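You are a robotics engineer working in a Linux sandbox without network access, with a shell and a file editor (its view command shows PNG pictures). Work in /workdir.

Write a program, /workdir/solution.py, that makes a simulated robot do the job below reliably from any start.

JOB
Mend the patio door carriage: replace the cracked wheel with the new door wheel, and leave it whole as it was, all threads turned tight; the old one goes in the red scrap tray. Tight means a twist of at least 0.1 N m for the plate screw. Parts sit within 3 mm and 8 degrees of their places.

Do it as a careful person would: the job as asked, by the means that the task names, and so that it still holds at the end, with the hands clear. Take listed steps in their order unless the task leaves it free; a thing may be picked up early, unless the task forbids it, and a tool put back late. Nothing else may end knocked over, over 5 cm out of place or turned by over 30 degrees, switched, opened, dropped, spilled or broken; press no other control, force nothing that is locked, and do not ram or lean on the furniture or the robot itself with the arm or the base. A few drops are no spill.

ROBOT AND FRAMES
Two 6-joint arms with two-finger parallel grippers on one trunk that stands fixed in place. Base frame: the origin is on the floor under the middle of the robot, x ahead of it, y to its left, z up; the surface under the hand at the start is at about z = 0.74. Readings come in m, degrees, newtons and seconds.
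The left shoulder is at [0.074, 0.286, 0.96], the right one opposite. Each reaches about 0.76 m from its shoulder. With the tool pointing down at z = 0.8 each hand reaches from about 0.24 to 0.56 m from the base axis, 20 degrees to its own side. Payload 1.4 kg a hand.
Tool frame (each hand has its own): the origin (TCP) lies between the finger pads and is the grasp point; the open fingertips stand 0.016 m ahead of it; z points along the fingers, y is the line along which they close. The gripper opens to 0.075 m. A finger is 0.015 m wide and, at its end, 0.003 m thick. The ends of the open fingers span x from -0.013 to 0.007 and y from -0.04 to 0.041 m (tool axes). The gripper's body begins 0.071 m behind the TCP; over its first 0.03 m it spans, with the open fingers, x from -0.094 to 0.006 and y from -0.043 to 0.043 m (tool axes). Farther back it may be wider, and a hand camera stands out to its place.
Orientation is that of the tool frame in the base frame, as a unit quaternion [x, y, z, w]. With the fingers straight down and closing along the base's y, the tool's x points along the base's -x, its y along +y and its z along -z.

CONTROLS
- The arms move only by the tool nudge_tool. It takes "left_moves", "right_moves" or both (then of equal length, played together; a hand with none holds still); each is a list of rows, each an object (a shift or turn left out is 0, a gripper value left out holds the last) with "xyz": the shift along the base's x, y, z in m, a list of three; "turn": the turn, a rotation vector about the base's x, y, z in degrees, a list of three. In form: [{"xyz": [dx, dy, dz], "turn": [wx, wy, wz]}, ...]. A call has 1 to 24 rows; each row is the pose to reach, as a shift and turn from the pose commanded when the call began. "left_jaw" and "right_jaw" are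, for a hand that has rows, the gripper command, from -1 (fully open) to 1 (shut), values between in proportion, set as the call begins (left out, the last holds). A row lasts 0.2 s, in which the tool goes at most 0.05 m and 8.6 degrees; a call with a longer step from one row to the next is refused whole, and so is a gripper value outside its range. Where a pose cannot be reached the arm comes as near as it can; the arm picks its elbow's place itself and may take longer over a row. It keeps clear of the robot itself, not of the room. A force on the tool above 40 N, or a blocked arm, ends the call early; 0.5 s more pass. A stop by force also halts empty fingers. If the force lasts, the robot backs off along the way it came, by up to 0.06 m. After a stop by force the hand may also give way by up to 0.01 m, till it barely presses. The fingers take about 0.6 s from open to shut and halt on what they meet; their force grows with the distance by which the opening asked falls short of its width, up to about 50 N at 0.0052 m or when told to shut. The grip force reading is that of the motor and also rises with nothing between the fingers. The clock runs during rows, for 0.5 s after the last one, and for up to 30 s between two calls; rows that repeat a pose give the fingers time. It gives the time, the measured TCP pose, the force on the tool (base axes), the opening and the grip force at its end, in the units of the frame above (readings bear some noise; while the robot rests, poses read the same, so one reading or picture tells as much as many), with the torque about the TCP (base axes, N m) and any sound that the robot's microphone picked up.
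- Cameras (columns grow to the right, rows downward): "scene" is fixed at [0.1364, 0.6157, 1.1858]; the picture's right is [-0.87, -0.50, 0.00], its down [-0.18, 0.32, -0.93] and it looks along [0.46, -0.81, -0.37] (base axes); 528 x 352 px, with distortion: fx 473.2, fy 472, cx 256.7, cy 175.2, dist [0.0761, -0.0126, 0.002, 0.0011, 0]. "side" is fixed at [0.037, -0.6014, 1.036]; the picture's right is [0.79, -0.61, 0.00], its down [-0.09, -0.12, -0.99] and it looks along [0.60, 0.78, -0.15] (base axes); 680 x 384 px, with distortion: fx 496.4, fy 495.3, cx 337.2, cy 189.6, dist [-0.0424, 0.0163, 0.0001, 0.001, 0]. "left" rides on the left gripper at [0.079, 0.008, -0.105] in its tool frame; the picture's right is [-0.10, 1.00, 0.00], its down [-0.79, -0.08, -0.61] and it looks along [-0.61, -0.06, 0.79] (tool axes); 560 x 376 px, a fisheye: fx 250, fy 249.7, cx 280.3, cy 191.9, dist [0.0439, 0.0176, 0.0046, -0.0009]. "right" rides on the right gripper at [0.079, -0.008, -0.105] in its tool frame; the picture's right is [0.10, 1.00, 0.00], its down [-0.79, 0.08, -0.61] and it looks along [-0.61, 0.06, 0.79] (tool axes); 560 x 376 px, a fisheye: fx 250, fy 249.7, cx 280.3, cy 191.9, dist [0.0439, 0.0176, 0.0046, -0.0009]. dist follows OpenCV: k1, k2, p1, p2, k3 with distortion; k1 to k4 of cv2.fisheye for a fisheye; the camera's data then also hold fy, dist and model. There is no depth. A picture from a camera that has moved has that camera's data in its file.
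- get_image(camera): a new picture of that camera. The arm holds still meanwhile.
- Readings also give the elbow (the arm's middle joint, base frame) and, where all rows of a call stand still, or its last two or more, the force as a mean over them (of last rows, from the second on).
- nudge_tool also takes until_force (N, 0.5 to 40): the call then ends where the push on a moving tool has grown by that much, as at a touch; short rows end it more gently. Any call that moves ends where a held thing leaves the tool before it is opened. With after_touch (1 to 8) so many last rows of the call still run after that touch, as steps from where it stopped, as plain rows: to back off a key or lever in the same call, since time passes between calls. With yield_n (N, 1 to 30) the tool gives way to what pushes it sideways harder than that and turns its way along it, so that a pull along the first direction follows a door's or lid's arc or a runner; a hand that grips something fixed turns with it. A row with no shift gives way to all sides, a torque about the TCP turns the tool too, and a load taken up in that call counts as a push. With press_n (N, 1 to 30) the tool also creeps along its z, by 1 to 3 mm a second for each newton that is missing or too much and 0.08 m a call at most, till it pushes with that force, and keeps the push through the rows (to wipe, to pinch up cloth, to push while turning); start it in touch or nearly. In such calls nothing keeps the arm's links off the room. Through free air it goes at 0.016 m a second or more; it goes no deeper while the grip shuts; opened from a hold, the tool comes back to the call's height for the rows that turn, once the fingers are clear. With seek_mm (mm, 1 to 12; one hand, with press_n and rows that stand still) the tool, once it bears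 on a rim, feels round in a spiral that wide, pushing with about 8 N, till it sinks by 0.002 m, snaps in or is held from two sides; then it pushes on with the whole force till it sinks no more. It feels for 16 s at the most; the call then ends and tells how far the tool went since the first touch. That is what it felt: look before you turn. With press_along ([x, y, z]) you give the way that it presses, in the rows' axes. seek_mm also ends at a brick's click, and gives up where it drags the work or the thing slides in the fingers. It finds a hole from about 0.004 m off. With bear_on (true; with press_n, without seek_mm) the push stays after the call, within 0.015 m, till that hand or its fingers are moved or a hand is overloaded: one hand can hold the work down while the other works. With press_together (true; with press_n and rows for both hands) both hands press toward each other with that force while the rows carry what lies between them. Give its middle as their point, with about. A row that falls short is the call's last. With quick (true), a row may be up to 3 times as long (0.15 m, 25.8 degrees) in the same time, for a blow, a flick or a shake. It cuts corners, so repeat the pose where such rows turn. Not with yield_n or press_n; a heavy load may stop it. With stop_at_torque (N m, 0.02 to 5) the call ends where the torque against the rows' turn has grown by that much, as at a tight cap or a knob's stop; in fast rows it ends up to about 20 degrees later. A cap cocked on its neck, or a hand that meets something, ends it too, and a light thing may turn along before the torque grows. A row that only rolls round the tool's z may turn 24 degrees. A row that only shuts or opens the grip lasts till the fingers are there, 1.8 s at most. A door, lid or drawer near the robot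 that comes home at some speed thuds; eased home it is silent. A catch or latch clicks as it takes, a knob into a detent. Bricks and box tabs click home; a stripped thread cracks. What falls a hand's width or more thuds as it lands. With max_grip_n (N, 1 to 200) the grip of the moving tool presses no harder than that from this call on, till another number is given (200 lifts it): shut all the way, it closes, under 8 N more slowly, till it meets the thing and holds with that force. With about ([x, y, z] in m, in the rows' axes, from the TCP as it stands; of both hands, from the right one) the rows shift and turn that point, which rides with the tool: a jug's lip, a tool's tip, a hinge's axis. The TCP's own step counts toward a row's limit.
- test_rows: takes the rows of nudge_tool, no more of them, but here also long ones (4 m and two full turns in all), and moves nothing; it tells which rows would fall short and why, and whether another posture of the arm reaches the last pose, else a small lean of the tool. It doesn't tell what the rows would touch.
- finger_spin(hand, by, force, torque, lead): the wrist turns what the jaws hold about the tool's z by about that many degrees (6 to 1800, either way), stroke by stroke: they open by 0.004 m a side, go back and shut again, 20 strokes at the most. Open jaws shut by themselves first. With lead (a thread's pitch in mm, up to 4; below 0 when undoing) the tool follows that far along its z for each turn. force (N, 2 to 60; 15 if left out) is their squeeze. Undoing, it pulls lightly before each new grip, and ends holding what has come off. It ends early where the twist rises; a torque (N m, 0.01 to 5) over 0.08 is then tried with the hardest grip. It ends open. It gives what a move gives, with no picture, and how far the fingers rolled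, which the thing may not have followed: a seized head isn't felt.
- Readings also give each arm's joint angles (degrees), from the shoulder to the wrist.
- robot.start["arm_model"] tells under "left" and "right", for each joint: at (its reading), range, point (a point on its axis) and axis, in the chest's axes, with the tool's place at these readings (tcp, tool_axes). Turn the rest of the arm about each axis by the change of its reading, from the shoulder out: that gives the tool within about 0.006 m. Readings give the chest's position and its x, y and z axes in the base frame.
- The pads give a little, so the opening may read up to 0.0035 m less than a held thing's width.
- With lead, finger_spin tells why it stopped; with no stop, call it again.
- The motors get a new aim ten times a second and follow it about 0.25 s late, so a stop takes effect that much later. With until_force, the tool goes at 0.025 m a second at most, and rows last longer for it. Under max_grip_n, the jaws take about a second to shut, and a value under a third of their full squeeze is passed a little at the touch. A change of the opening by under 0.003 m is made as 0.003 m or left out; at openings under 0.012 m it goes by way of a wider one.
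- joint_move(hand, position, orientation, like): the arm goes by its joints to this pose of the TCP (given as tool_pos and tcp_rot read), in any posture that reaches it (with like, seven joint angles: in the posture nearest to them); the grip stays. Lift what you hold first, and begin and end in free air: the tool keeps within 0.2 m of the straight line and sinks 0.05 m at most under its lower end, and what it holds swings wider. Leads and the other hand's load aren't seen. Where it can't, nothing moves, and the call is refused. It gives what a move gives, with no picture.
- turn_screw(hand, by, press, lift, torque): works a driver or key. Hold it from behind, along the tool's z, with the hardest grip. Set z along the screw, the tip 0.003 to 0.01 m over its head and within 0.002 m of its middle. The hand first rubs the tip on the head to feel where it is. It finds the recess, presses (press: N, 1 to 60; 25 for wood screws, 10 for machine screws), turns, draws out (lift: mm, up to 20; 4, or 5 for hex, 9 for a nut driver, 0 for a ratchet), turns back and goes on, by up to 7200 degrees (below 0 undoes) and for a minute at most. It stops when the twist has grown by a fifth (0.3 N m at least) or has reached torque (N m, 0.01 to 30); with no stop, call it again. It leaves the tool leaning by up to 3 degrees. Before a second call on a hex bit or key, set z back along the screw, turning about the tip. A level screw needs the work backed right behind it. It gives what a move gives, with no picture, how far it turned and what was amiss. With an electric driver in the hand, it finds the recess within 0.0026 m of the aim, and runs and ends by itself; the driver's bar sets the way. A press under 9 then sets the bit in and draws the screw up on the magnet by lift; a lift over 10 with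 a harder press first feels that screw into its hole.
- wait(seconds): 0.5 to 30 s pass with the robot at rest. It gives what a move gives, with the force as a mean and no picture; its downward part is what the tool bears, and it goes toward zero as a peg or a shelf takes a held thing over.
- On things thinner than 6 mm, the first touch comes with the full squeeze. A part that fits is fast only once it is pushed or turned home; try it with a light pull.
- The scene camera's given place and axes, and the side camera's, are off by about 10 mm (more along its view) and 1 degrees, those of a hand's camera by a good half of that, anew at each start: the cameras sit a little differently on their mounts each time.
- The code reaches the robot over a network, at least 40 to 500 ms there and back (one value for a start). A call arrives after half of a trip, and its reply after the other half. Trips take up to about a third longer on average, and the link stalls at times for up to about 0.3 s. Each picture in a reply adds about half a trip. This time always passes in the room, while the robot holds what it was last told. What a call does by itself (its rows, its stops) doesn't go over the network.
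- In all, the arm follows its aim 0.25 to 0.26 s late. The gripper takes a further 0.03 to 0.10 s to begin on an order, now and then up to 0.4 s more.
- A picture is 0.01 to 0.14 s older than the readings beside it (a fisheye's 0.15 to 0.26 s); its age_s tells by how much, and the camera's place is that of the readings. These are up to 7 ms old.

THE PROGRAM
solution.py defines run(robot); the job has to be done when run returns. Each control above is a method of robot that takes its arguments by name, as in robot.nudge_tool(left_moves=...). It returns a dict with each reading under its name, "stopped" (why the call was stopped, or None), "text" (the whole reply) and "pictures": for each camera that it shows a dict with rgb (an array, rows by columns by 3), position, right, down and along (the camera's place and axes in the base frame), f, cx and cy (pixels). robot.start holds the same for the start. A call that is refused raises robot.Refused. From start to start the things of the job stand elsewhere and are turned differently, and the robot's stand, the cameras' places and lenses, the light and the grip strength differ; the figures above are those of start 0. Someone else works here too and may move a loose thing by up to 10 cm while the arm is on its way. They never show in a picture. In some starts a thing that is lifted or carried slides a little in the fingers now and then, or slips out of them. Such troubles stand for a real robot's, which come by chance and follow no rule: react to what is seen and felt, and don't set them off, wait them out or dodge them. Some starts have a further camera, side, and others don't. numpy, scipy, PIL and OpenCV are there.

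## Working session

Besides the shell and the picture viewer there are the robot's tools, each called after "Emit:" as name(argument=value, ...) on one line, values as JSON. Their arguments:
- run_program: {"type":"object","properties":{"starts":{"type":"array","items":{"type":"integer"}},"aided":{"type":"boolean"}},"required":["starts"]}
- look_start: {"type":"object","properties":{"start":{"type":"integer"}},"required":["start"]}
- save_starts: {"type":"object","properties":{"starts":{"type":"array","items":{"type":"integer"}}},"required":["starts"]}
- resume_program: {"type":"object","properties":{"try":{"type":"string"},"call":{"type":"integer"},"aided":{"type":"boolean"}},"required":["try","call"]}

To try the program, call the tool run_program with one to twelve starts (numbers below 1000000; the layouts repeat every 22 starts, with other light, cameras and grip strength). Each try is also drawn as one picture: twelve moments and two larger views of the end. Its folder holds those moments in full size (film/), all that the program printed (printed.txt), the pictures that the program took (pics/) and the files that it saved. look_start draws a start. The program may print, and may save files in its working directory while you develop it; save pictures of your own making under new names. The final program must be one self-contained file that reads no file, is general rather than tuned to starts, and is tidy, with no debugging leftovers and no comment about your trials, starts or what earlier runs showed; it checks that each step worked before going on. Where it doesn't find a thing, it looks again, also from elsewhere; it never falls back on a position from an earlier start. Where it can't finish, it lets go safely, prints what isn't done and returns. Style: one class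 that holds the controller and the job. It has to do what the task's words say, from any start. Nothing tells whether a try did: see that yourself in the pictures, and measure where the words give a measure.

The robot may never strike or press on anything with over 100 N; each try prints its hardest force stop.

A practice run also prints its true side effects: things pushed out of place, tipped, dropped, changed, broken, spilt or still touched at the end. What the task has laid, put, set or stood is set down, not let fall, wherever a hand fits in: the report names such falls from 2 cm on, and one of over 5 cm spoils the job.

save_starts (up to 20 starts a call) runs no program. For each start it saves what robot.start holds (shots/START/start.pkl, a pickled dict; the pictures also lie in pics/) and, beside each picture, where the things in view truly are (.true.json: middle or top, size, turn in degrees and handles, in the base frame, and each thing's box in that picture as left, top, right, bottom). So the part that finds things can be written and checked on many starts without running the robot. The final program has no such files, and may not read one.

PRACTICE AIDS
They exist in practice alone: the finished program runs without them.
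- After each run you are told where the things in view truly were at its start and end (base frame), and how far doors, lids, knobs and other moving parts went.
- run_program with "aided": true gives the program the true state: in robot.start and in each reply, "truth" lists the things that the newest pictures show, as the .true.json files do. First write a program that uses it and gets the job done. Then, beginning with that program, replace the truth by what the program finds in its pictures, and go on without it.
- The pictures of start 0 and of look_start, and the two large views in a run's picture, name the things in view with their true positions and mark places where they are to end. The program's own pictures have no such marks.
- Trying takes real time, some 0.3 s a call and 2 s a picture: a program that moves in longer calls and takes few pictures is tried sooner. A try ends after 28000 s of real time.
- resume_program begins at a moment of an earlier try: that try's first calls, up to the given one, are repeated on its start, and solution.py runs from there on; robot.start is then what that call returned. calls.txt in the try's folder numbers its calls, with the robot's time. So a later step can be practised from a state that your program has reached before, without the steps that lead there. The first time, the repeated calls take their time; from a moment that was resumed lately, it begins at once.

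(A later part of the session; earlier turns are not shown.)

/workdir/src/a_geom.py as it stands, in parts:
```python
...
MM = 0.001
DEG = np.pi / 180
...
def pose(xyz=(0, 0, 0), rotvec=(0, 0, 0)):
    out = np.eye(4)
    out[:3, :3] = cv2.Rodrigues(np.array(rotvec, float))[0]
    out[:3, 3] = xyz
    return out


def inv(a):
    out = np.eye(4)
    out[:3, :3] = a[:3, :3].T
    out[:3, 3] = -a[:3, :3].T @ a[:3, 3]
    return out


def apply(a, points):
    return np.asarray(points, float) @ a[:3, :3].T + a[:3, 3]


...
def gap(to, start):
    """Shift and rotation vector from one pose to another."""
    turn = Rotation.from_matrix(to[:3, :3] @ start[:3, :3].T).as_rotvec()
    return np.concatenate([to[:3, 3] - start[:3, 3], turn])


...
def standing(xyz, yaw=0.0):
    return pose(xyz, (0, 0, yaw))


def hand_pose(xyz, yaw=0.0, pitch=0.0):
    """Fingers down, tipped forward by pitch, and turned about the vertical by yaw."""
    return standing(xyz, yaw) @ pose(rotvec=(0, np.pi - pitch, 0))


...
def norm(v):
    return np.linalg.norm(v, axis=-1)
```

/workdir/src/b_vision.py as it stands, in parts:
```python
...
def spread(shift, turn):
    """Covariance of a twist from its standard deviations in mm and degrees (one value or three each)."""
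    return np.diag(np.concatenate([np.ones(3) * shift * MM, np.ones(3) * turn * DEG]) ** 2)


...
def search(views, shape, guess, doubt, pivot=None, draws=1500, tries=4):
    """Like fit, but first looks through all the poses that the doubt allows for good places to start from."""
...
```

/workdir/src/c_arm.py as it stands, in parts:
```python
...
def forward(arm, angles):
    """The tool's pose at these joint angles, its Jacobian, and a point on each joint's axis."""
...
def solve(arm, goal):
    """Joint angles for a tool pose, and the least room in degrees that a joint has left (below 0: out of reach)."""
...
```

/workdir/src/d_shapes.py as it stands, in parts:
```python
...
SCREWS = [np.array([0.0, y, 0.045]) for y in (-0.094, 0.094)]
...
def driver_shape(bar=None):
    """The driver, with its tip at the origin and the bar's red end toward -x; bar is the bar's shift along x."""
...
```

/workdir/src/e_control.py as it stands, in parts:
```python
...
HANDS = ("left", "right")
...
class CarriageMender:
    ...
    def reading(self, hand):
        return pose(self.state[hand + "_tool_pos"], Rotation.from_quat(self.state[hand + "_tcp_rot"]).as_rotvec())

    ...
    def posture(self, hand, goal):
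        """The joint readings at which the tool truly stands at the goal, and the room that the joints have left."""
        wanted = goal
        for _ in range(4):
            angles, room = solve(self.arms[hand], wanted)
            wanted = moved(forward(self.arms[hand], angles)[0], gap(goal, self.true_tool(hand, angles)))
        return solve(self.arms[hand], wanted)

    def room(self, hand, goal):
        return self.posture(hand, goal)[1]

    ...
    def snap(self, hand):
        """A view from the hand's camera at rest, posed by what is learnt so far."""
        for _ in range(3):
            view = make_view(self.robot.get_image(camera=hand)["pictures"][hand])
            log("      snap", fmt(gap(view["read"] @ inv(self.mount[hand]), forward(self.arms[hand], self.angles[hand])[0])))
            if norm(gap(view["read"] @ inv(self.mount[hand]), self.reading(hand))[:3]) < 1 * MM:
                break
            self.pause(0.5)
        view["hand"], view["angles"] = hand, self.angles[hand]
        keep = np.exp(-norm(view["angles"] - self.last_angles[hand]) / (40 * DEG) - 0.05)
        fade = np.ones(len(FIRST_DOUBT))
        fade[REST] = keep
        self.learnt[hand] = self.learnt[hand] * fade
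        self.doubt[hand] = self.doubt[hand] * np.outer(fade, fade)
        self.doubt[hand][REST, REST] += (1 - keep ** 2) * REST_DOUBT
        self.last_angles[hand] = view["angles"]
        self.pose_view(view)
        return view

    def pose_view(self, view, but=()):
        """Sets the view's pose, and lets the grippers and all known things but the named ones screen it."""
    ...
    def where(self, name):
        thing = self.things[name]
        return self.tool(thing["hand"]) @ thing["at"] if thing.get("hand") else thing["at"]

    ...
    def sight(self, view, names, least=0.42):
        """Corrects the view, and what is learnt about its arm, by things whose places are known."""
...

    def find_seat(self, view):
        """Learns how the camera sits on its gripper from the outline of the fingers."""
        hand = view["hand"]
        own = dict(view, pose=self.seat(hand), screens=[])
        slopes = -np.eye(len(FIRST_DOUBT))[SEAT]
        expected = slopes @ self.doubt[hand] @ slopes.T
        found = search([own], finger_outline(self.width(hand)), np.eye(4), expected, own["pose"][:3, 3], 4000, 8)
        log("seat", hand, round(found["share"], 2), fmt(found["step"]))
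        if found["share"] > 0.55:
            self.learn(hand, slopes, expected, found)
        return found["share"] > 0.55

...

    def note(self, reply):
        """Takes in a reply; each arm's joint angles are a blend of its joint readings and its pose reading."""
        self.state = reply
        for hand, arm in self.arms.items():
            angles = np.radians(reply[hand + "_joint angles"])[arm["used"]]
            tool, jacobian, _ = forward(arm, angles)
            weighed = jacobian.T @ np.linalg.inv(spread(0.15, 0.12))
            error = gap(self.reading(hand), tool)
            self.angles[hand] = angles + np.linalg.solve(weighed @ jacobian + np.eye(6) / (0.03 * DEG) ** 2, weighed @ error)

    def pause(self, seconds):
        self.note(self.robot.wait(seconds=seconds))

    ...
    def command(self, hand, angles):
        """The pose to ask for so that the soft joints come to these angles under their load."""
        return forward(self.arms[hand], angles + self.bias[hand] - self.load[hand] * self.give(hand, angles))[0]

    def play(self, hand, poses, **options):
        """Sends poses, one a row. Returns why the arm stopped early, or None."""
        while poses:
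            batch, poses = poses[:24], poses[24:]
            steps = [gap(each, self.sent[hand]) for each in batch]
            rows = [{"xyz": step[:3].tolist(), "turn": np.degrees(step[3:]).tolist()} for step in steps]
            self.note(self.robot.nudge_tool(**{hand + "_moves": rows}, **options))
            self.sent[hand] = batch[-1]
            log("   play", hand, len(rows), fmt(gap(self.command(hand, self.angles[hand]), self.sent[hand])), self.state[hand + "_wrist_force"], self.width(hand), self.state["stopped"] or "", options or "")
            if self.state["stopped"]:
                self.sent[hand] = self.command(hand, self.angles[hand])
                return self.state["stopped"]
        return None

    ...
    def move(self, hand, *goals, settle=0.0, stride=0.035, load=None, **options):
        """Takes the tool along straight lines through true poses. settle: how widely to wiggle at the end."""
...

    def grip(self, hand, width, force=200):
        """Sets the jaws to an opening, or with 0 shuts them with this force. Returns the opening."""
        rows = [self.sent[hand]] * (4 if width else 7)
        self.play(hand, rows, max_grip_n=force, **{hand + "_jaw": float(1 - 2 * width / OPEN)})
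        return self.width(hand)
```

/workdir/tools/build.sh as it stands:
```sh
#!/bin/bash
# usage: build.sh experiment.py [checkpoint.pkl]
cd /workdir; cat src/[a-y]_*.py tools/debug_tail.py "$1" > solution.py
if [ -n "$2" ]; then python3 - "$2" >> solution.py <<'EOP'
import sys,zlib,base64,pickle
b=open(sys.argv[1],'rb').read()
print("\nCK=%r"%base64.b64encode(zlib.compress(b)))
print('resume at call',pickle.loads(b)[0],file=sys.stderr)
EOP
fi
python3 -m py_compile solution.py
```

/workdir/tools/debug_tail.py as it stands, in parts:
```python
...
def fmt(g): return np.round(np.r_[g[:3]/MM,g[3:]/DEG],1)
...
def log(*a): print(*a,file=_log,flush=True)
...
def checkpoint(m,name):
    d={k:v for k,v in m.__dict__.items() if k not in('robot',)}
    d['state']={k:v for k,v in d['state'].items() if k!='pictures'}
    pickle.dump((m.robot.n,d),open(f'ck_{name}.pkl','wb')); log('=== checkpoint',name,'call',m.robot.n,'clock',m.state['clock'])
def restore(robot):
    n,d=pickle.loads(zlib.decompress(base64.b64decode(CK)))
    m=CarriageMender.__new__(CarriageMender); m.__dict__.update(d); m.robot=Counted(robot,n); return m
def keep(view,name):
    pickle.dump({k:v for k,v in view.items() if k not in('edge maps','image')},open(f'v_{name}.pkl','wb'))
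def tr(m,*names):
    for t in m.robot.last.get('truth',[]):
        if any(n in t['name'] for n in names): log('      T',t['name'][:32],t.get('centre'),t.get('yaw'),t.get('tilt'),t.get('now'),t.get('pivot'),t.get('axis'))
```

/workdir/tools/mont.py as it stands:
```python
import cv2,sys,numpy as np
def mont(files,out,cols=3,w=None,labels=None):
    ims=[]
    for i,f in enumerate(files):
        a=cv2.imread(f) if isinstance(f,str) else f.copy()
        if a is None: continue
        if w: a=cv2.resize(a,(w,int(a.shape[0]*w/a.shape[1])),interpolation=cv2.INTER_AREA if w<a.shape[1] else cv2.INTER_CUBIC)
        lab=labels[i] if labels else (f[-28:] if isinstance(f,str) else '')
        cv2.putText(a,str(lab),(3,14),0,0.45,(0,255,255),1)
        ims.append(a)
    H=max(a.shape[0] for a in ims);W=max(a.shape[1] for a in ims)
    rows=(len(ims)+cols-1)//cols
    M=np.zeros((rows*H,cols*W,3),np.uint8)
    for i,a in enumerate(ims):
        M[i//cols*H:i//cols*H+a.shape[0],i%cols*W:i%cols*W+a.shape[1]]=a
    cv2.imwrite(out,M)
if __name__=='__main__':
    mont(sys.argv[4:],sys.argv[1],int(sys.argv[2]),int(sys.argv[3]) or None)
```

```bash
cd /workdir && python3 - <<'EOF'
s=open('src/e_control.py').read()
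a=s.index('    def note(self'); b=s.index('    def pause(')
s=s[:a]+'''    def note(self, reply):
        """Takes in a reply. The joint readings tell a tool's turn better than its own reading does."""
        self.state = reply
        for hand, arm in self.arms.items():
            angles = np.radians(reply[hand + "_joint angles"])[arm["used"]]
            tool, jacobian, _ = forward(arm, angles)
            error = gap(self.reading(hand), tool) * (1, 1, 1, 0.25, 0.25, 0.25)
            self.angles[hand] = angles + np.linalg.solve(jacobian.T @ jacobian + 1e-6 * np.eye(6), jacobian.T @ error)

'''+s[b:]
s=s.replace('''            log("      snap", fmt(gap(view["read"] @ inv(self.mount[hand]), forward(self.arms[hand], self.angles[hand])[0])))
            if norm(gap(view["read"] @ inv(self.mount[hand]), self.reading(hand))[:3]) < 1 * MM:
                break
            self.pause(0.5)
''','''            read = view["read"] @ inv(self.mount[hand])
            if norm(gap(read, self.reading(hand))[:3]) < 1.2 * MM:
                break
            log("      stale")
            self.pause(0.5)
        self.angles[hand] = solve(self.arms[hand], read)[0]
''')
s=s.replace('''    def find_seat(self, view):''','''    def find_held(self, view, name, doubt):
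        """Finds how a thing sits in the hand whose camera took the view; doubt is about the TCP, in the tool's axes."""
        thing = self.things[name]
        self.pose_view(view, [name])
        axes = np.kron(np.eye(2), view["tool"][:3, :3])
        found = search([view], thing["shape"], view["tool"] @ thing["at"], axes @ doubt @ axes.T, view["tool"][:3, 3])
        log("held", name, round(found["share"], 2), int(found["count"]), fmt(axes.T @ found["step"]))
        if found["share"] > 0.42:
            thing["at"] = inv(view["tool"]) @ found["at"]
        self.pose_view(view)
        return found["share"] > 0.42

    def find_seat(self, view):''')
open('src/e_control.py','w').write(s)
EOF
cat > exp/e4.py <<'EOF'
def pinch_pose(side,roll=20*DEG,pitch=75*DEG,back=0):
    n=np.array([np.cos(roll),0,np.sin(roll)]); mm=np.array([-np.sin(roll),0,np.cos(roll)])
    a=np.array([-.030,0,.0985]); b=np.array([.021,0,.141])
    p=n*(n@(a+b)/2)+mm*(mm@a-.004)
    return hand_pose((side*p[0],.008,p[2]),-90*DEG,pitch)@pose(rotvec=(0,0,side*roll))@pose((0,0,-back))
def run(robot):
    m=restore(robot)
    v=m.snap('right'); m.find_held(v,'driver',spread(1,(.3,1,.3))); keep(v,'own')
    D=m.where('driver')
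    log('room',m.room('left',D@pinch_pose(1,back=.08)),m.room('left',D@pinch_pose(1)))
    m.move('left',D@pose((0,.05,.04))@pinch_pose(1,back=.1),D@pinch_pose(1,back=.06),settle=1)
    v=m.snap('left'); m.sight(v,['driver']); keep(v,'l1'); tr(m,'elec','way')
    m.move('left',D@pinch_pose(1,back=.035),settle=1)
    v=m.snap('left'); m.sight(v,['driver']); keep(v,'l2')
    m.move('left',D@pinch_pose(1),stride=.01)
    v=m.snap('left'); keep(v,'l3'); tr(m,'elec','way')
    m.robot.get_image(camera='side')
    checkpoint(m,'pinch')
    for f in (2,3,5,8,12):
        log('force',f,m.grip('left',0,f),m.state['left_grip_force'],fmt(gap(m.where('driver'),D)))
        v=m.snap('left'); keep(v,f'f{f}'); tr(m,'elec','way'); log(m.state['text'][-200:])
    m.grip('left',.075)
    m.move('left',D@pinch_pose(1,back=.06))
    v=m.snap('left'); tr(m,'elec','way')
    m.things['driver']['shape']=driver_shape(.005)
    v=m.snap('right'); m.find_held(v,'driver',spread(1,(.3,3,.3))); keep(v,'own2')
    m.move('left',D@pose((0,.05,.04))@pinch_pose(1,back=.1),hand_pose((.3,.25,1.0)))
    checkpoint(m,'bar')
EOF
tools/build.sh exp/e4.py runs/012_start0/ck_front.pkl
```

```text
resume at call 32
```

Emit:
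resume_program(try="runs/012_start0", call=32, aided=true)

```text
start 0: the program ran to its end; ended at 117 s after 47 calls; force stops 0; side effects: bog block power is still touched; picture: runs/013_start0/film.png
truly, at the start (base frame, m): door wheel middle [0.6, -0.029, 0.748], turned 132.0 degrees; door wheel middle [0.484, -0.14, 0.764], turned -90.0 degrees; side plate middle [0.49, -0.1, 0.788], turned -90.0 degrees; plate screw middle [0.49, -0.006, 0.782], turned -90.0 degrees; plate screw middle [0.49, -0.194, 0.782], turned -90.0 degrees; cracked wheel middle [0.484, -0.06, 0.764], turned -90.0 degrees; red scrap tray top [0.536, 0.13, 0.744], turned -34.0 degrees; carriage body middle [0.49, -0.1, 0.767], turned -90.0 degrees; scrap tray middle [0.536, 0.13, 0.754], turned -124.0 degrees; electric cross screwdriver middle [0.6, -0.343, 0.899], turned -94.0 degrees; way bar (green end pushed in: it drives in; red: o middle [0.595, -0.343, 0.848], slid to 0.005 (shut -0.005, open 0.005); electric cross screwdriver shaft middle [0.6, -0.344, 0.795], turned to -0.0 degrees (shut 0.0, open 360.0); tool block middle [0.601, -0.344, 0.775], turned -94.0 degrees
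truly, at the end (base frame, m): door wheel middle [0.6, -0.029, 0.748], turned 132.0 degrees; door wheel middle [0.484, -0.14, 0.764], turned -90.0 degrees; side plate middle [0.49, -0.1, 0.788], turned -90.0 degrees; plate screw middle [0.49, -0.006, 0.782], turned -90.0 degrees; plate screw middle [0.49, -0.194, 0.782], turned -90.0 degrees; cracked wheel middle [0.484, -0.06, 0.764], turned -90.0 degrees; red scrap tray top [0.536, 0.13, 0.744], turned -34.0 degrees; electric cross screwdriver middle [0.421, -0.008, 0.982], turned -45.0 degrees; way bar (green end pushed in: it drives in; red: o middle [0.425, -0.005, 0.931], slid to -0.005 (shut -0.005, open 0.005); electric cross screwdriver shaft middle [0.422, -0.009, 0.878], turned to 0.0 degrees (shut 0.0, open 360.0); carriage body middle [0.49, -0.1, 0.767], turned -90.0 degrees; scrap tray middle [0.536, 0.13, 0.754], turned -124.0 degrees; leaflet middle [0.822, -0.029, 0.873], turned -101.0 degrees; tool block middle [0.601, -0.344, 0.775], turned -94.0 degrees
truly, parts that move: way bar (green end pushed in: it drives in; red: o slides from -5 (shut) to 5 (open) mm: 5 at the start, -5 to 5 on the way, -5 at the end; electric cross screwdriver shaft turns from 0 (shut) to 360 (open) degrees: -0 at the start, -0 to -0 on the way, 0 at the end
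```

```bash
cd /workdir && d=$(ls -d runs/*/ | tail -1); cut -c1-190 $d/log.txt; ls $d/pics | grep png
```

```text
      stale
      stale
      stale
held driver 0.68 78 [0.8 0.3 0.  0.  0.2 0.1]
room 11.15594484655307 18.48358599583096
   play left 24 [-2.   4.  -2.4  0.2  0.6 -0.1] [-1.6, 2.0, 0.2] 0.075  
   play left 10 [ 0.5 -0.2 -1.4  0.   0.  -0.1] [-0.6, 0.3, 0.0] 0.075  
sight left ['driver'] 0.63 106 [-0.3 -0.4  0.9  0.2 -0.4  0.3] 2.3
      T electric cross screwdriver [0.421, 0.0, 0.987] -45.0 1 None None None
      T way bar (green end pushed in: it [0.418, -0.003, 0.936] None None 0.005 None [-0.7, -0.71, -0.02]
      T electric cross screwdriver shaft [0.423, 0.001, 0.883] None None 0.0 [0.423, 0.001, 0.834] [-0.01, -0.01, 1.0]
   play left 9 [ 0.8 -0.   0.5 -0.1  0.2  0.2] [-0.6, -0.4, 0.5] 0.075  
      stale
      stale
      stale
sight left ['driver'] 0.62 107 [-1.  -0.5  0.4  0.3 -0.4  0.2] 7.9
   play left 6 [-1.3  2.1  0.2  0.2  0.4 -0.1] [-1.6, 1.9, 0.2] 0.075  
      T electric cross screwdriver [0.424, -0.004, 0.986] -45.0 1 None None None
      T way bar (green end pushed in: it [0.422, -0.007, 0.936] None None 0.005 None [-0.71, -0.7, -0.02]
      T electric cross screwdriver shaft [0.426, -0.004, 0.883] None None 0.0 [0.427, -0.003, 0.833] [-0.02, 0.0, 1.0]
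=== checkpoint pinch call 51 clock 83.2
   play left 7 [-1.4  0.9 -0.3  0.1  0.3 -0.1] [-0.2, 1.3, 0.7] 0.0622  {'max_grip_n': 2, 'left_jaw': 1.0}
force 2 0.0622 1.5 [ 4.1 -3.3 -1.1 -0.2 -0.4 -0.5]
      stale
      stale
      stale
      T electric cross screwdriver [0.425, -0.004, 0.987] -45.0 1 None None None
      T way bar (green end pushed in: it [0.423, -0.007, 0.936] None None 0.0048 None [-0.71, -0.71, -0.02]
      T electric cross screwdriver shaft [0.428, -0.003, 0.883] None None 0.0 [0.429, -0.003, 0.834] [-0.02, -0.01, 1.0]
ight_joint angles: [39.3, 25.3, 0.0, 70.2, 52.1, 87.2, -6.0]
right_elbow: [0.163, -0.2159, 1.199]
chest position: [0.0, -0.0001, 0.9602]
chest axes: [[1.0, 0.0, 0.0], [0.0, 1.0, 0.0], [0.0, 0.0, 1.0]]
   play left 7 [0.6 2.1 0.5 0.1 0.2 0.5] [-1.0, 0.9, 0.2] 0.0534 stopped in row 3 (left hand): the held thing left the tool; the commanded pose is now the measured one {'max_grip_n': 3, 'lef
force 3 0.0534 4.8 [ 1.4 -5.5 -2.  -0.5 -0.  -0.5]
      stale
      T electric cross screwdriver [0.423, -0.005, 0.985] -45.0 1 None None None
      T way bar (green end pushed in: it [0.427, -0.001, 0.934] None None -0.005 None [-0.71, -0.71, -0.01]
      T electric cross screwdriver shaft [0.424, -0.005, 0.881] None None 0.0 [0.425, -0.005, 0.832] [-0.01, 0.0, 1.0]
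ght_joint angles: [39.2, 25.4, 0.0, 70.3, 52.7, 87.1, -6.0]
right_elbow: [0.163, -0.2161, 1.1979]
chest position: [0.0, -0.0001, 0.9602]
chest axes: [[1.0, 0.0, 0.0], [0.0, 1.0, 0.0], [0.0, 0.0, 1.0]]
   play left 7 [-0.2  0.9 -1.4  0.   0.2  0.2] [-0.6, 0.7, 0.0] 0.0532  {'max_grip_n': 5, 'left_jaw': 1.0}
force 5 0.0532 4.2 [ 0.5 -6.8 -3.5 -0.7  0.3 -0.6]
      T electric cross screwdriver [0.423, -0.005, 0.985] -45.0 1 None None None
      T way bar (green end pushed in: it [0.427, -0.001, 0.934] None None -0.005 None [-0.71, -0.71, -0.01]
      T electric cross screwdriver shaft [0.424, -0.005, 0.881] None None 0.0 [0.425, -0.005, 0.832] [-0.01, 0.0, 1.0]
ht_elbow: [0.163, -0.2161, 1.1979]
left joints allow a turn about the tool's z of: [90.0, -140.0]
chest position: [0.0, -0.0001, 0.9602]
chest axes: [[1.0, 0.0, 0.0], [0.0, 1.0, 0.0], [0.0, 0.0, 1.0]]
   play left 7 [-1.   0.2 -1.5 -0.4  0.6  0.3] [-0.5, -0.3, -0.1] 0.0528  {'max_grip_n': 8, 'left_jaw': 1.0}
force 8 0.0528 7.5 [ 0.5 -7.5 -3.6 -0.8  0.3 -0.3]
      T electric cross screwdriver [0.423, -0.005, 0.984] -45.0 1 None None None
      T way bar (green end pushed in: it [0.427, -0.002, 0.934] None None -0.005 None [-0.7, -0.71, -0.01]
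      T electric cross screwdriver shaft [0.424, -0.005, 0.881] None None -0.0 [0.425, -0.005, 0.832] [-0.01, 0.0, 1.0]
ht_elbow: [0.163, -0.2161, 1.1979]
left joints allow a turn about the tool's z of: [90.0, -140.0]
chest position: [0.0, -0.0001, 0.9602]
chest axes: [[1.0, 0.0, 0.0], [0.0, 1.0, 0.0], [0.0, 0.0, 1.0]]
   play left 7 [-0.8  0.5 -1.6 -0.4  0.7  0.2] [-0.1, 0.5, 0.7] 0.0526  {'max_grip_n': 12, 'left_jaw': 1.0}
force 12 0.0526 9.2 [ 0.5 -7.5 -3.8 -0.8  0.3 -0.3]
      T electric cross screwdriver [0.423, -0.005, 0.984] -45.0 1 None None None
      T way bar (green end pushed in: it [0.427, -0.002, 0.934] None None -0.005 None [-0.7, -0.71, -0.01]
      T electric cross screwdriver shaft [0.424, -0.005, 0.88] None None -0.0 [0.425, -0.006, 0.831] [-0.01, 0.0, 1.0]
ht_elbow: [0.163, -0.2161, 1.1979]
left joints allow a turn about the tool's z of: [90.0, -140.0]
chest position: [0.0, -0.0001, 0.9602]
chest axes: [[1.0, 0.0, 0.0], [0.0, 1.0, 0.0], [0.0, 0.0, 1.0]]
   play left 4 [-1.5 -0.2 -2.2 -0.2  0.6  0.2] [0.2, -0.4, 0.4] 0.0744  {'max_grip_n': 200, 'left_jaw': -1.0}
   play left 4 [ 0.7 -1.7  0.8 -0.4 -0.   0.3] [0.3, 0.6, -0.8] 0.0744  
      stale
      stale
      stale
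      T electric cross screwdriver [0.422, -0.007, 0.983] -45.0 1 None None None
      T way bar (green end pushed in: it [0.426, -0.004, 0.932] None None -0.005 None [-0.71, -0.7, 0.0]
      T electric cross screwdriver shaft [0.422, -0.009, 0.879] None None 0.0 [0.423, -0.009, 0.83] [-0.01, 0.01, 1.0]
held driver 0.74 80 [-0.5 -0.2 -0.8 -0.2 -0.9  0.1]
   play left 24 [-0.8 -0.3  0.7 -0.1 -0.5 -0.4] [-3.0, 0.6, -1.1] 0.0744  
   play left 3 [-1.3 -0.8  0.8 -0.2 -0.3 -0.5] [-0.3, 0.0, -0.1] 0.0744  
=== checkpoint bar call 79 clock 116.7
042_right.png
044_right.png
047_right.png
052_left.png
055_left.png
057_left.png
059_left.png
063_left.png
064_side.png
066_left.png
068_left.png
071_left.png
074_left.png
077_left.png
079_left.png
081_left.png
084_left.png
088_left.png
090_left.png
092_left.png
094_right.png
```

```bash
cd /workdir && d=runs/013_start0/pics; python3 tools/mont.py view/a.png 2 680 $d/052_left.png $d/063_left.png $d/064_side.png $d/077_left.png $d/092_left.png $d/094_right.png
```

```text
(no output)
```

View /workdir/view/a.png

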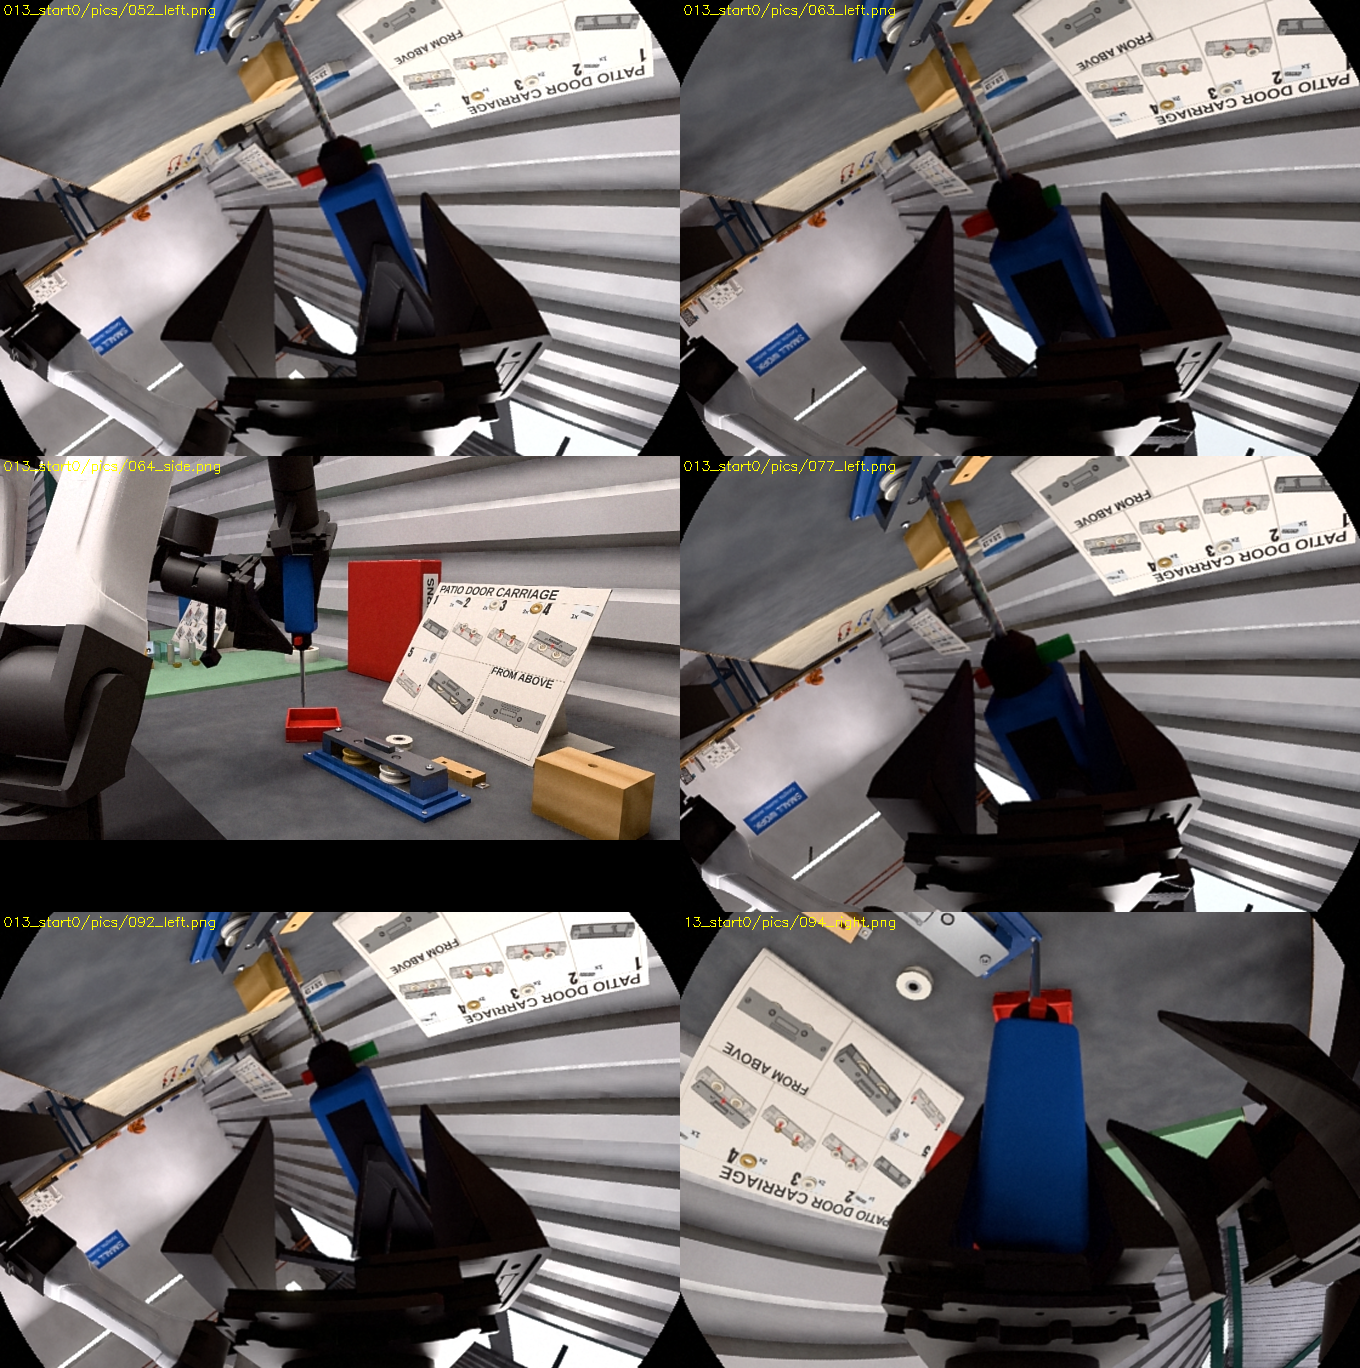

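```bash
cd /workdir && python3 - <<'EOF'
s=open('src/e_control.py').read()
s=s.replace('''                self.sent[hand] = self.command(hand, self.angles[hand])
''','''                self.sent[hand] = self.reading(hand)
''')
s=s.replace('''            if norm(gap(read, self.reading(hand))[:3]) < 1.2 * MM:
                break
            log("      stale")
''','''            log("      snap", fmt(gap(read, self.reading(hand))), fmt(gap(read, forward(self.arms[hand], np.radians(self.state[hand + "_joint angles"])[self.arms[hand]["used"]])[0])))
            if norm(gap(read, self.reading(hand))[:3]) < 2.5 * MM:
                break
''')
open('src/e_control.py','w').write(s)
EOF
cat > exp/e5.py <<'EOF'
def tipat(m): return apply(inv(m.where('carriage')),m.where('driver')[:3,3])/MM
def run(robot):
    global SWINGS
    m=restore(robot); C=m.where('carriage')
    SWINGS=np.linspace(1,0,11)*(-1)**np.arange(11)
    def goal(z,k=0): return standing(apply(C,SCREWS[k]+(0,0,z)),15*DEG)@inv(m.things['driver']['at'])
    log('room',m.room('right',goal(.03)),m.room('right',goal(0)))
    m.move('left',hand_pose(apply(C,(-.02,.0,.11)),-60*DEG,45*DEG),settle=1)
    m.move('right',goal(.04),goal(.015),settle=1)
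    v=m.snap('right'); m.sight(v,['carriage','strip']); m.find_held(v,'driver',spread(.5,(.3,1,.3))); keep(v,'r1'); tr(m,'shaft'); log(tipat(m))
    for k in range(3):
        m.move('right',goal(.009),settle=.8); log(tipat(m))
    v=m.snap('right'); m.sight(v,['carriage','strip']); keep(v,'r2'); tr(m,'shaft'); log(tipat(m))
    v=m.snap('left'); m.sight(v,['carriage','strip']); keep(v,'l2')
    checkpoint(m,'hover')
    m.note(m.robot.turn_screw(hand='right',by=-3600,press=10,lift=4))
    log(m.state['text']); log(tipat(m))
    v=m.snap('left'); keep(v,'l3'); tr(m,'screw')
    v=m.snap('right'); keep(v,'r3')
EOF
tools/build.sh exp/e5.py runs/013_start0/ck_bar.pkl
```

```text
resume at call 79
```

Emit:
resume_program(try="runs/013_start0", call=79, aided=true)

```text
start 0: the program ran to its end; ended at 165 s after 12 calls; force stops 0; side effects: bog block power is still touched; picture: runs/014_start0/film.png
truly, at the start (base frame, m): door wheel middle [0.6, -0.029, 0.748], turned 132.0 degrees; door wheel middle [0.484, -0.14, 0.764], turned -90.0 degrees; side plate middle [0.49, -0.1, 0.788], turned -90.0 degrees; plate screw middle [0.49, -0.006, 0.782], turned -90.0 degrees; plate screw middle [0.49, -0.194, 0.782], turned -90.0 degrees; cracked wheel middle [0.484, -0.06, 0.764], turned -90.0 degrees; red scrap tray top [0.536, 0.13, 0.744], turned -34.0 degrees; carriage body middle [0.49, -0.1, 0.767], turned -90.0 degrees; scrap tray middle [0.536, 0.13, 0.754], turned -124.0 degrees; electric cross screwdriver middle [0.6, -0.343, 0.899], turned -94.0 degrees; way bar (green end pushed in: it drives in; red: o middle [0.595, -0.343, 0.848], slid to 0.005 (shut -0.005, open 0.005); electric cross screwdriver shaft middle [0.6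, -0.344, 0.795], turned to -0.0 degrees (shut 0.0, open 360.0); tool block middle [0.601, -0.344, 0.775], turned -94.0 degrees
truly, at the end (base frame, m): door wheel middle [0.6, -0.029, 0.748], turned 132.0 degrees; door wheel middle [0.484, -0.14, 0.764], turned -90.0 degrees; side plate middle [0.49, -0.1, 0.788], turned -90.0 degrees; plate screw middle [0.49, -0.006, 0.782], turned -90.0 degrees; plate screw middle [0.49, -0.194, 0.782], turned -90.0 degrees; cracked wheel middle [0.484, -0.06, 0.764], turned -90.0 degrees; red scrap tray top [0.536, 0.13, 0.744], turned -34.0 degrees; electric cross screwdriver middle [0.465, -0.204, 0.937], turned -75.0 degrees; way bar (green end pushed in: it drives in; red: o middle [0.476, -0.2, 0.888], slid to -0.005 (shut -0.005, open 0.005); electric cross screwdriver shaft middle [0.477, -0.199, 0.834], turned to 3440.9 degrees (shut 0.0, open 360.0); carriage body middle [0.49, -0.1, 0.767], turned -90.0 degrees; scrap tray middle [0.536, 0.13, 0.754], turned -124.0 degrees; tool block middle [0.601, -0.344, 0.775], turned -94.0 degrees; leaflet middle [0.822, -0.029, 0.873], turned -101.0 degrees
truly, parts that move: way bar (green end pushed in: it drives in; red: o slides from -5 (shut) to 5 (open) mm: 5 at the start, -5 to 5 on the way, -5 at the end; electric cross screwdriver shaft turns from 0 (shut) to 360 (open) degrees: -0 at the start, -0 to 3440.9 on the way, 3440.9 at the end
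```

```bash
cd /workdir && d=$(ls -d runs/*/ | tail -1); cut -c1-400 $d/log.txt; python3 tools/mont.py view/a.png 2 680 $(ls $d/pics/*.png | tail -5)
```

```text
room 33.46996794973054 36.71357414669151
   play left 24 [-102.9  208.3   95.7   14.1   23.9   33.4] [-0.4, 1.1, 0.1] 0.0744  
   play left 5 [-102.9  207.5   93.4   14.4   23.6   32.9] [1.0, -0.1, 0.0] 0.0744  
   play right 21 [ -3.6  -8.5 -15.5  -1.1   3.4  -0.3] [-0.9, -0.2, -2.8] 0.0418  
      snap [-0.1  0.7  1.  -0.  -0.  -0.1] [-0.2  0.9  1.   0.1 -0.   0. ]
sight right ['carriage', 'strip'] 0.76 504 [ 0.3 -0.2  0.3  0.1 -0.1  0. ] 0.2
held driver 0.67 72 [-0.  -0.  -0.1 -0.2 -0.   0. ]
      T electric cross screwdriver shaft [0.479, -0.203, 0.836] None None -0.0 [0.477, -0.204, 0.787] [0.06, 0.01, 1.0]
[ -13.0729 -103.9622   47.1647]
   play right 13 [-2.8 -4.3 -8.7 -0.7  2.  -0.5] [-0.2, 0.2, -3.1] 0.0418  
[ -8.1444 -99.9104  46.622 ]
   play right 13 [-2.9 -2.  -4.7 -0.2  1.1 -0. ] [0.4, 0.3, -4.4] 0.0418  
[ -5.8871 -96.5225  50.1203]
   play right 13 [-1.1 -1.9 -0.8 -0.   0.6 -0.2] [-1.0, 0.2, -3.3] 0.0418  
[ -2.6245 -95.9158  53.6221]
      snap [-0.1  0.4  0.7 -0.   0.1 -0. ] [ 0.1  0.5  0.6  0.  -0.1  0. ]
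sight right ['carriage', 'strip'] 0.81 494 [ 0.1 -0.  -0.2  0.   0.1 -0. ] 0.1
      T electric cross screwdriver shaft [0.488, -0.196, 0.843] None None 0.0 [0.487, -0.196, 0.794] [0.01, 0.0, 1.0]
[ -2.4811 -95.5137  54.4169]
      snap [ 0.4 -0.2  0.3  0.  -0.  -0. ] [ 0.3 -0.1  0.6 -0.  -0.   0. ]
sight left ['carriage', 'strip'] 0.86 626 [-0.7 -0.3  0.3  0.   0.2 -0.2] 1.4
=== checkpoint hover call 88 clock 136.4
clock: 164.7
left_tool_pos: [0.3743, 0.1082, 0.9389]
left_tcp_rot: [0.247, 0.956, -0.086, 0.136]
left_wrist_force: [-0.7, 0.9, 0.4]
left_torque: [0.04, -0.03, -0.01]
left_width: 0.0744
left_grip_force: 0.1
left_joint angles: [28.8, 14.8, 0.0, 97.0, 50.6, 84.4, 0.6]
left_elbow: [0.1369, 0.2579, 1.2152]
right_tool_pos: [0.4637, -0.2028, 0.9568]
right_tcp_rot: [-0.127, 0.919, 0.053, 0.37]
right_wrist_force: [-1.2, -0.3, -0.9]
right_torque: [0.0, -0.08, -0.03]
right_width: 0.0418
right_grip_force: 50.5
right_joint angles: [12.9, 3.5, 0.0, 114.6, 18.0, 87.8, -2.0]
right_elbow: [0.0951, -0.2921, 1.2229]
chest position: [0.0, -0.0001, 0.9602]
chest axes: [[1.0, 0.0, 0.0], [0.0, 1.0, 0.0], [0.0, 0.0, 1.0]]
turned: 0.0
stopped: the bit has left its recess
[  8.0105 -92.6354  46.7602]
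      snap [ 0.4 -0.2  0.4  0.1 -0.  -0. ] [ 0.5 -0.1  0.7 -0.  -0.1  0.1]
      T plate screw [0.49, -0.006, 0.782] -90.0 0 None None None
      T plate screw [0.49, -0.194, 0.782] -90.0 0 None None None
      T electric cross screwdriver [0.465, -0.204, 0.937] -75.0 8 None None None
      T electric cross screwdriver shaft [0.477, -0.199, 0.834] None None 3440.9 [0.483, -0.196, 0.786] [-0.12, -0.05, 0.99]
      snap [ 0.1  0.   1.3 -0.  -0.   0. ] [ 0.  -0.2  0.4 -0.   0.1 -0. ]
```

View /workdir/view/a.png

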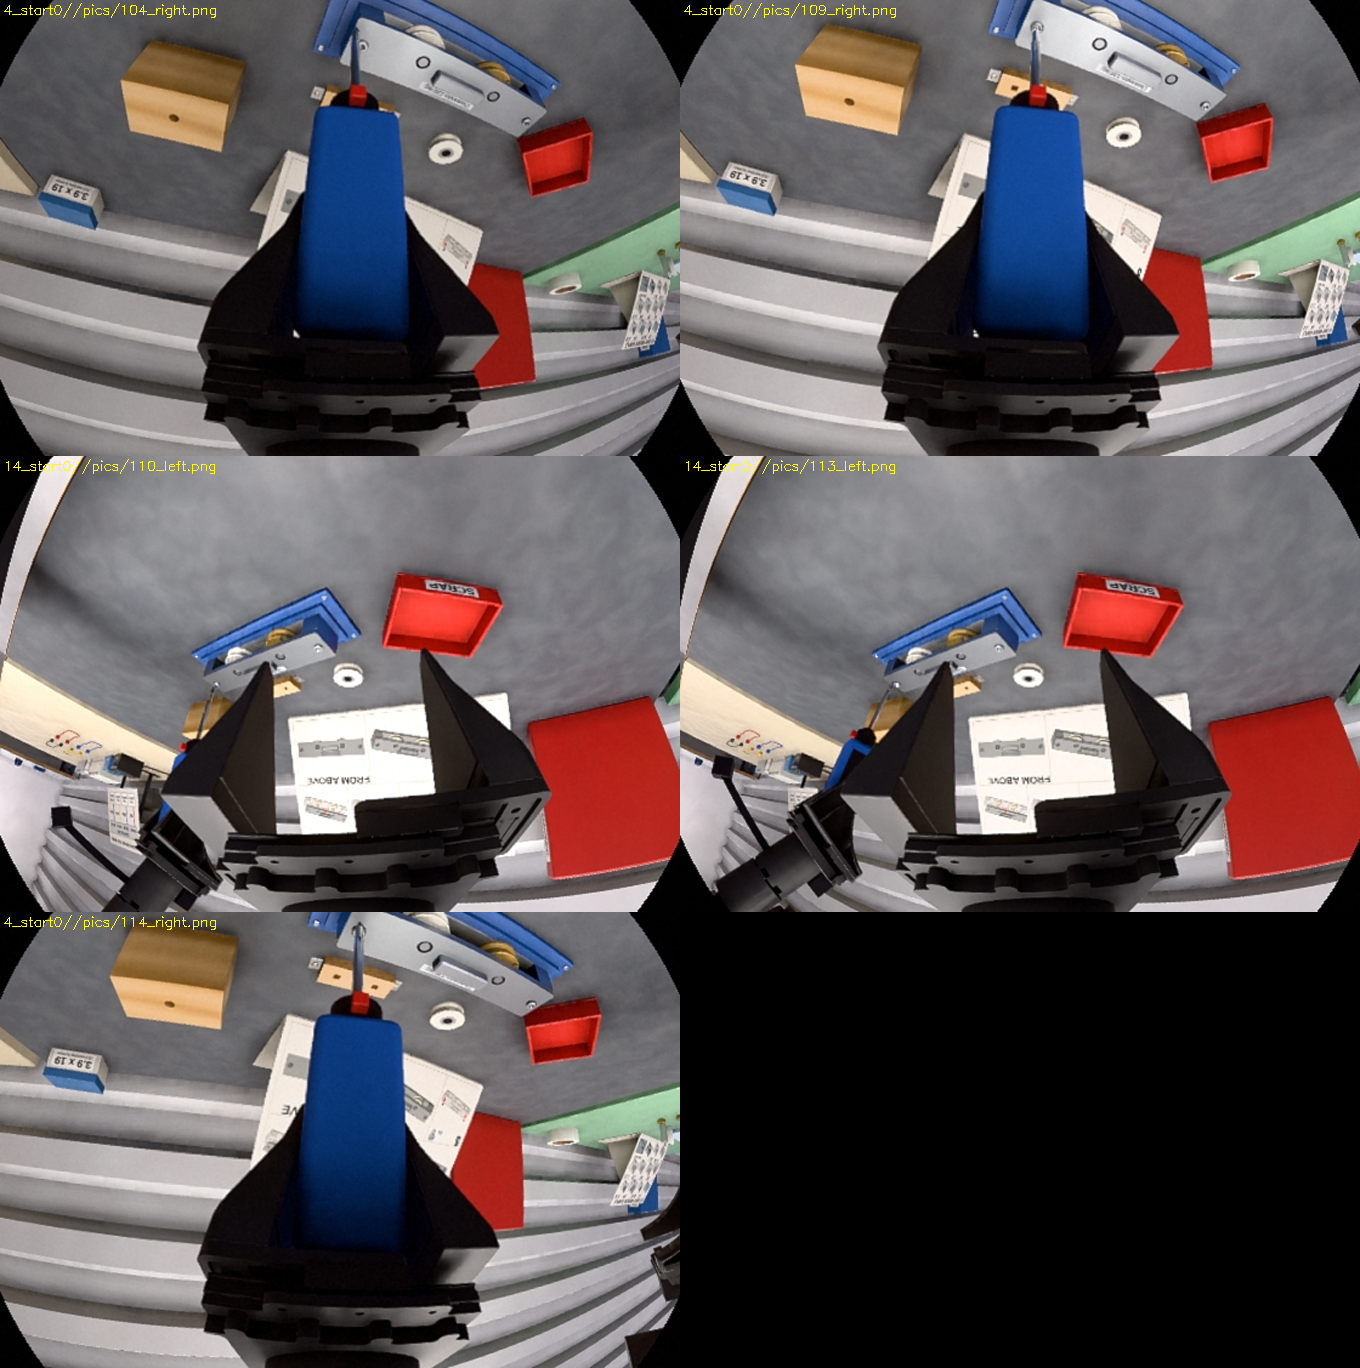

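```bash
cd /workdir && python3 - <<'EOF'
s=open('src/e_control.py').read()
s=s.replace('''                self.sent[hand] = self.reading(hand)
''','''                self.sent = {each: self.reading(each) for each in HANDS}
''')
s=s.replace('''            log("      snap", fmt(gap(read, self.reading(hand))), fmt(gap(read, forward(self.arms[hand], np.radians(self.state[hand + "_joint angles"])[self.arms[hand]["used"]])[0])))
''','')
s=s.replace('''    def grip(self, hand''','''    def align(self, hand, goal, point=(0, 0, 0), within=0.7 * MM, tries=5):
        """Settles the tool till a point of it is, seen from above, where the goal has it. Returns the miss."""
        for _ in range(tries):
            self.move(hand, goal, settle=0.8)
            miss = apply(self.tool(hand), point) - apply(goal, point)
            log("   align", np.round(miss / MM, 1))
            if norm(miss * (1, 1, 0.4)) < within:
                break
        return miss

    def grip(self, hand''')
open('src/e_control.py','w').write(s)
EOF
cat > exp/e6.py <<'EOF'
def tipat(m): return np.round(apply(inv(m.where('carriage')),m.where('driver')[:3,3])/MM,1)
def run(robot):
    global SWINGS
    m=restore(robot); C=m.where('carriage'); h='right'
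    SWINGS=np.linspace(1,0,11)*(-1)**np.arange(11)
    def goal(z,k=0): return standing(apply(C,SCREWS[k]+(0,0,z)),15*DEG)@inv(m.things['driver']['at'])
    tip=m.things['driver']['at'][:3,3]
    m.align(h,goal(.008),tip); log(tipat(m))
    m.snap(h); tr(m,'shaft','plate screw')
    checkpoint(m,'aligned')
    q=m.posture(h,goal(.008))[0]
    for d in (.5,1,1.5):
        m.play(h,[m.command(h,q+np.array([0,d,0,0,0,0])*DEG)]*2); log('drop',d,tipat(m)); tr(m,'shaft')
    for F in (2,4,6,8,10,12,14):
        m.move(h,goal(.002),load=3.1-F,stride=.005); log('F',F,tipat(m),m.state['right_wrist_force'],fmt(gap(m.tool(h),goal(.002))),m.state['text'].split('chest axes')[1][60:]); tr(m,'shaft','plate screw')
        m.pause(.5); tr(m,'shaft')
    for k in range(6):
        m.pause(1); log(tipat(m),m.state['right_mean force'],m.state['right_torque'],m.state['text'].split('chest axes')[1][60:]); tr(m,'shaft','plate screw')
    v=m.snap(h); keep(v,'r'); m.robot.get_image(camera='side')
    checkpoint(m,'pressed')
EOF
tools/build.sh exp/e6.py runs/014_start0/ck_hover.pkl
```

```text
resume at call 88
```

Emit:
resume_program(try="runs/014_start0", call=88, aided=true)

```text
start 0: the program ran to its end; ended at 184 s after 30 calls; force stops 0; side effects: bog block power is still touched; picture: runs/015_start0/film.png
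truly, at the start (base frame, m): door wheel middle [0.6, -0.029, 0.748], turned 132.0 degrees; door wheel middle [0.484, -0.14, 0.764], turned -90.0 degrees; side plate middle [0.49, -0.1, 0.788], turned -90.0 degrees; plate screw middle [0.49, -0.006, 0.782], turned -90.0 degrees; plate screw middle [0.49, -0.194, 0.782], turned -90.0 degrees; cracked wheel middle [0.484, -0.06, 0.764], turned -90.0 degrees; red scrap tray top [0.536, 0.13, 0.744], turned -34.0 degrees; carriage body middle [0.49, -0.1, 0.767], turned -90.0 degrees; scrap tray middle [0.536, 0.13, 0.754], turned -124.0 degrees; electric cross screwdriver middle [0.6, -0.343, 0.899], turned -94.0 degrees; way bar (green end pushed in: it drives in; red: o middle [0.595, -0.343, 0.848], slid to 0.005 (shut -0.005, open 0.005); electric cross screwdriver shaft middle [0.6, -0.344, 0.795], turned to -0.0 degrees (shut 0.0, open 360.0); tool block middle [0.601, -0.344, 0.775], turned -94.0 degrees
truly, at the end (base frame, m): door wheel middle [0.6, -0.029, 0.748], turned 132.0 degrees; door wheel middle [0.484, -0.14, 0.764], turned -90.0 degrees; side plate middle [0.49, -0.1, 0.788], turned -90.0 degrees; plate screw middle [0.49, -0.006, 0.782], turned -90.0 degrees; plate screw middle [0.49, -0.194, 0.786], turned 55.0 degrees; cracked wheel middle [0.484, -0.06, 0.764], turned -90.0 degrees; red scrap tray top [0.536, 0.13, 0.744], turned -34.0 degrees; electric cross screwdriver middle [0.49, -0.194, 0.943], turned -74.0 degrees; way bar (green end pushed in: it drives in; red: o middle [0.495, -0.193, 0.893], slid to -0.005 (shut -0.005, open 0.005); electric cross screwdriver shaft middle [0.49, -0.194, 0.84], turned to 16426.8 degrees (shut 0.0, open 360.0); carriage body middle [0.49, -0.1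, 0.767], turned -90.0 degrees; scrap tray middle [0.536, 0.13, 0.754], turned -124.0 degrees; tool block middle [0.601, -0.344, 0.775], turned -94.0 degrees; leaflet middle [0.822, -0.029, 0.873], turned -101.0 degrees
truly, parts that move: way bar (green end pushed in: it drives in; red: o slides from -5 (shut) to 5 (open) mm: 5 at the start, -5 to 5 on the way, -5 at the end; electric cross screwdriver shaft turns from 0 (shut) to 360 (open) degrees: -0 at the start, -0 to 16426.8 on the way, 16426.8 at the end
```

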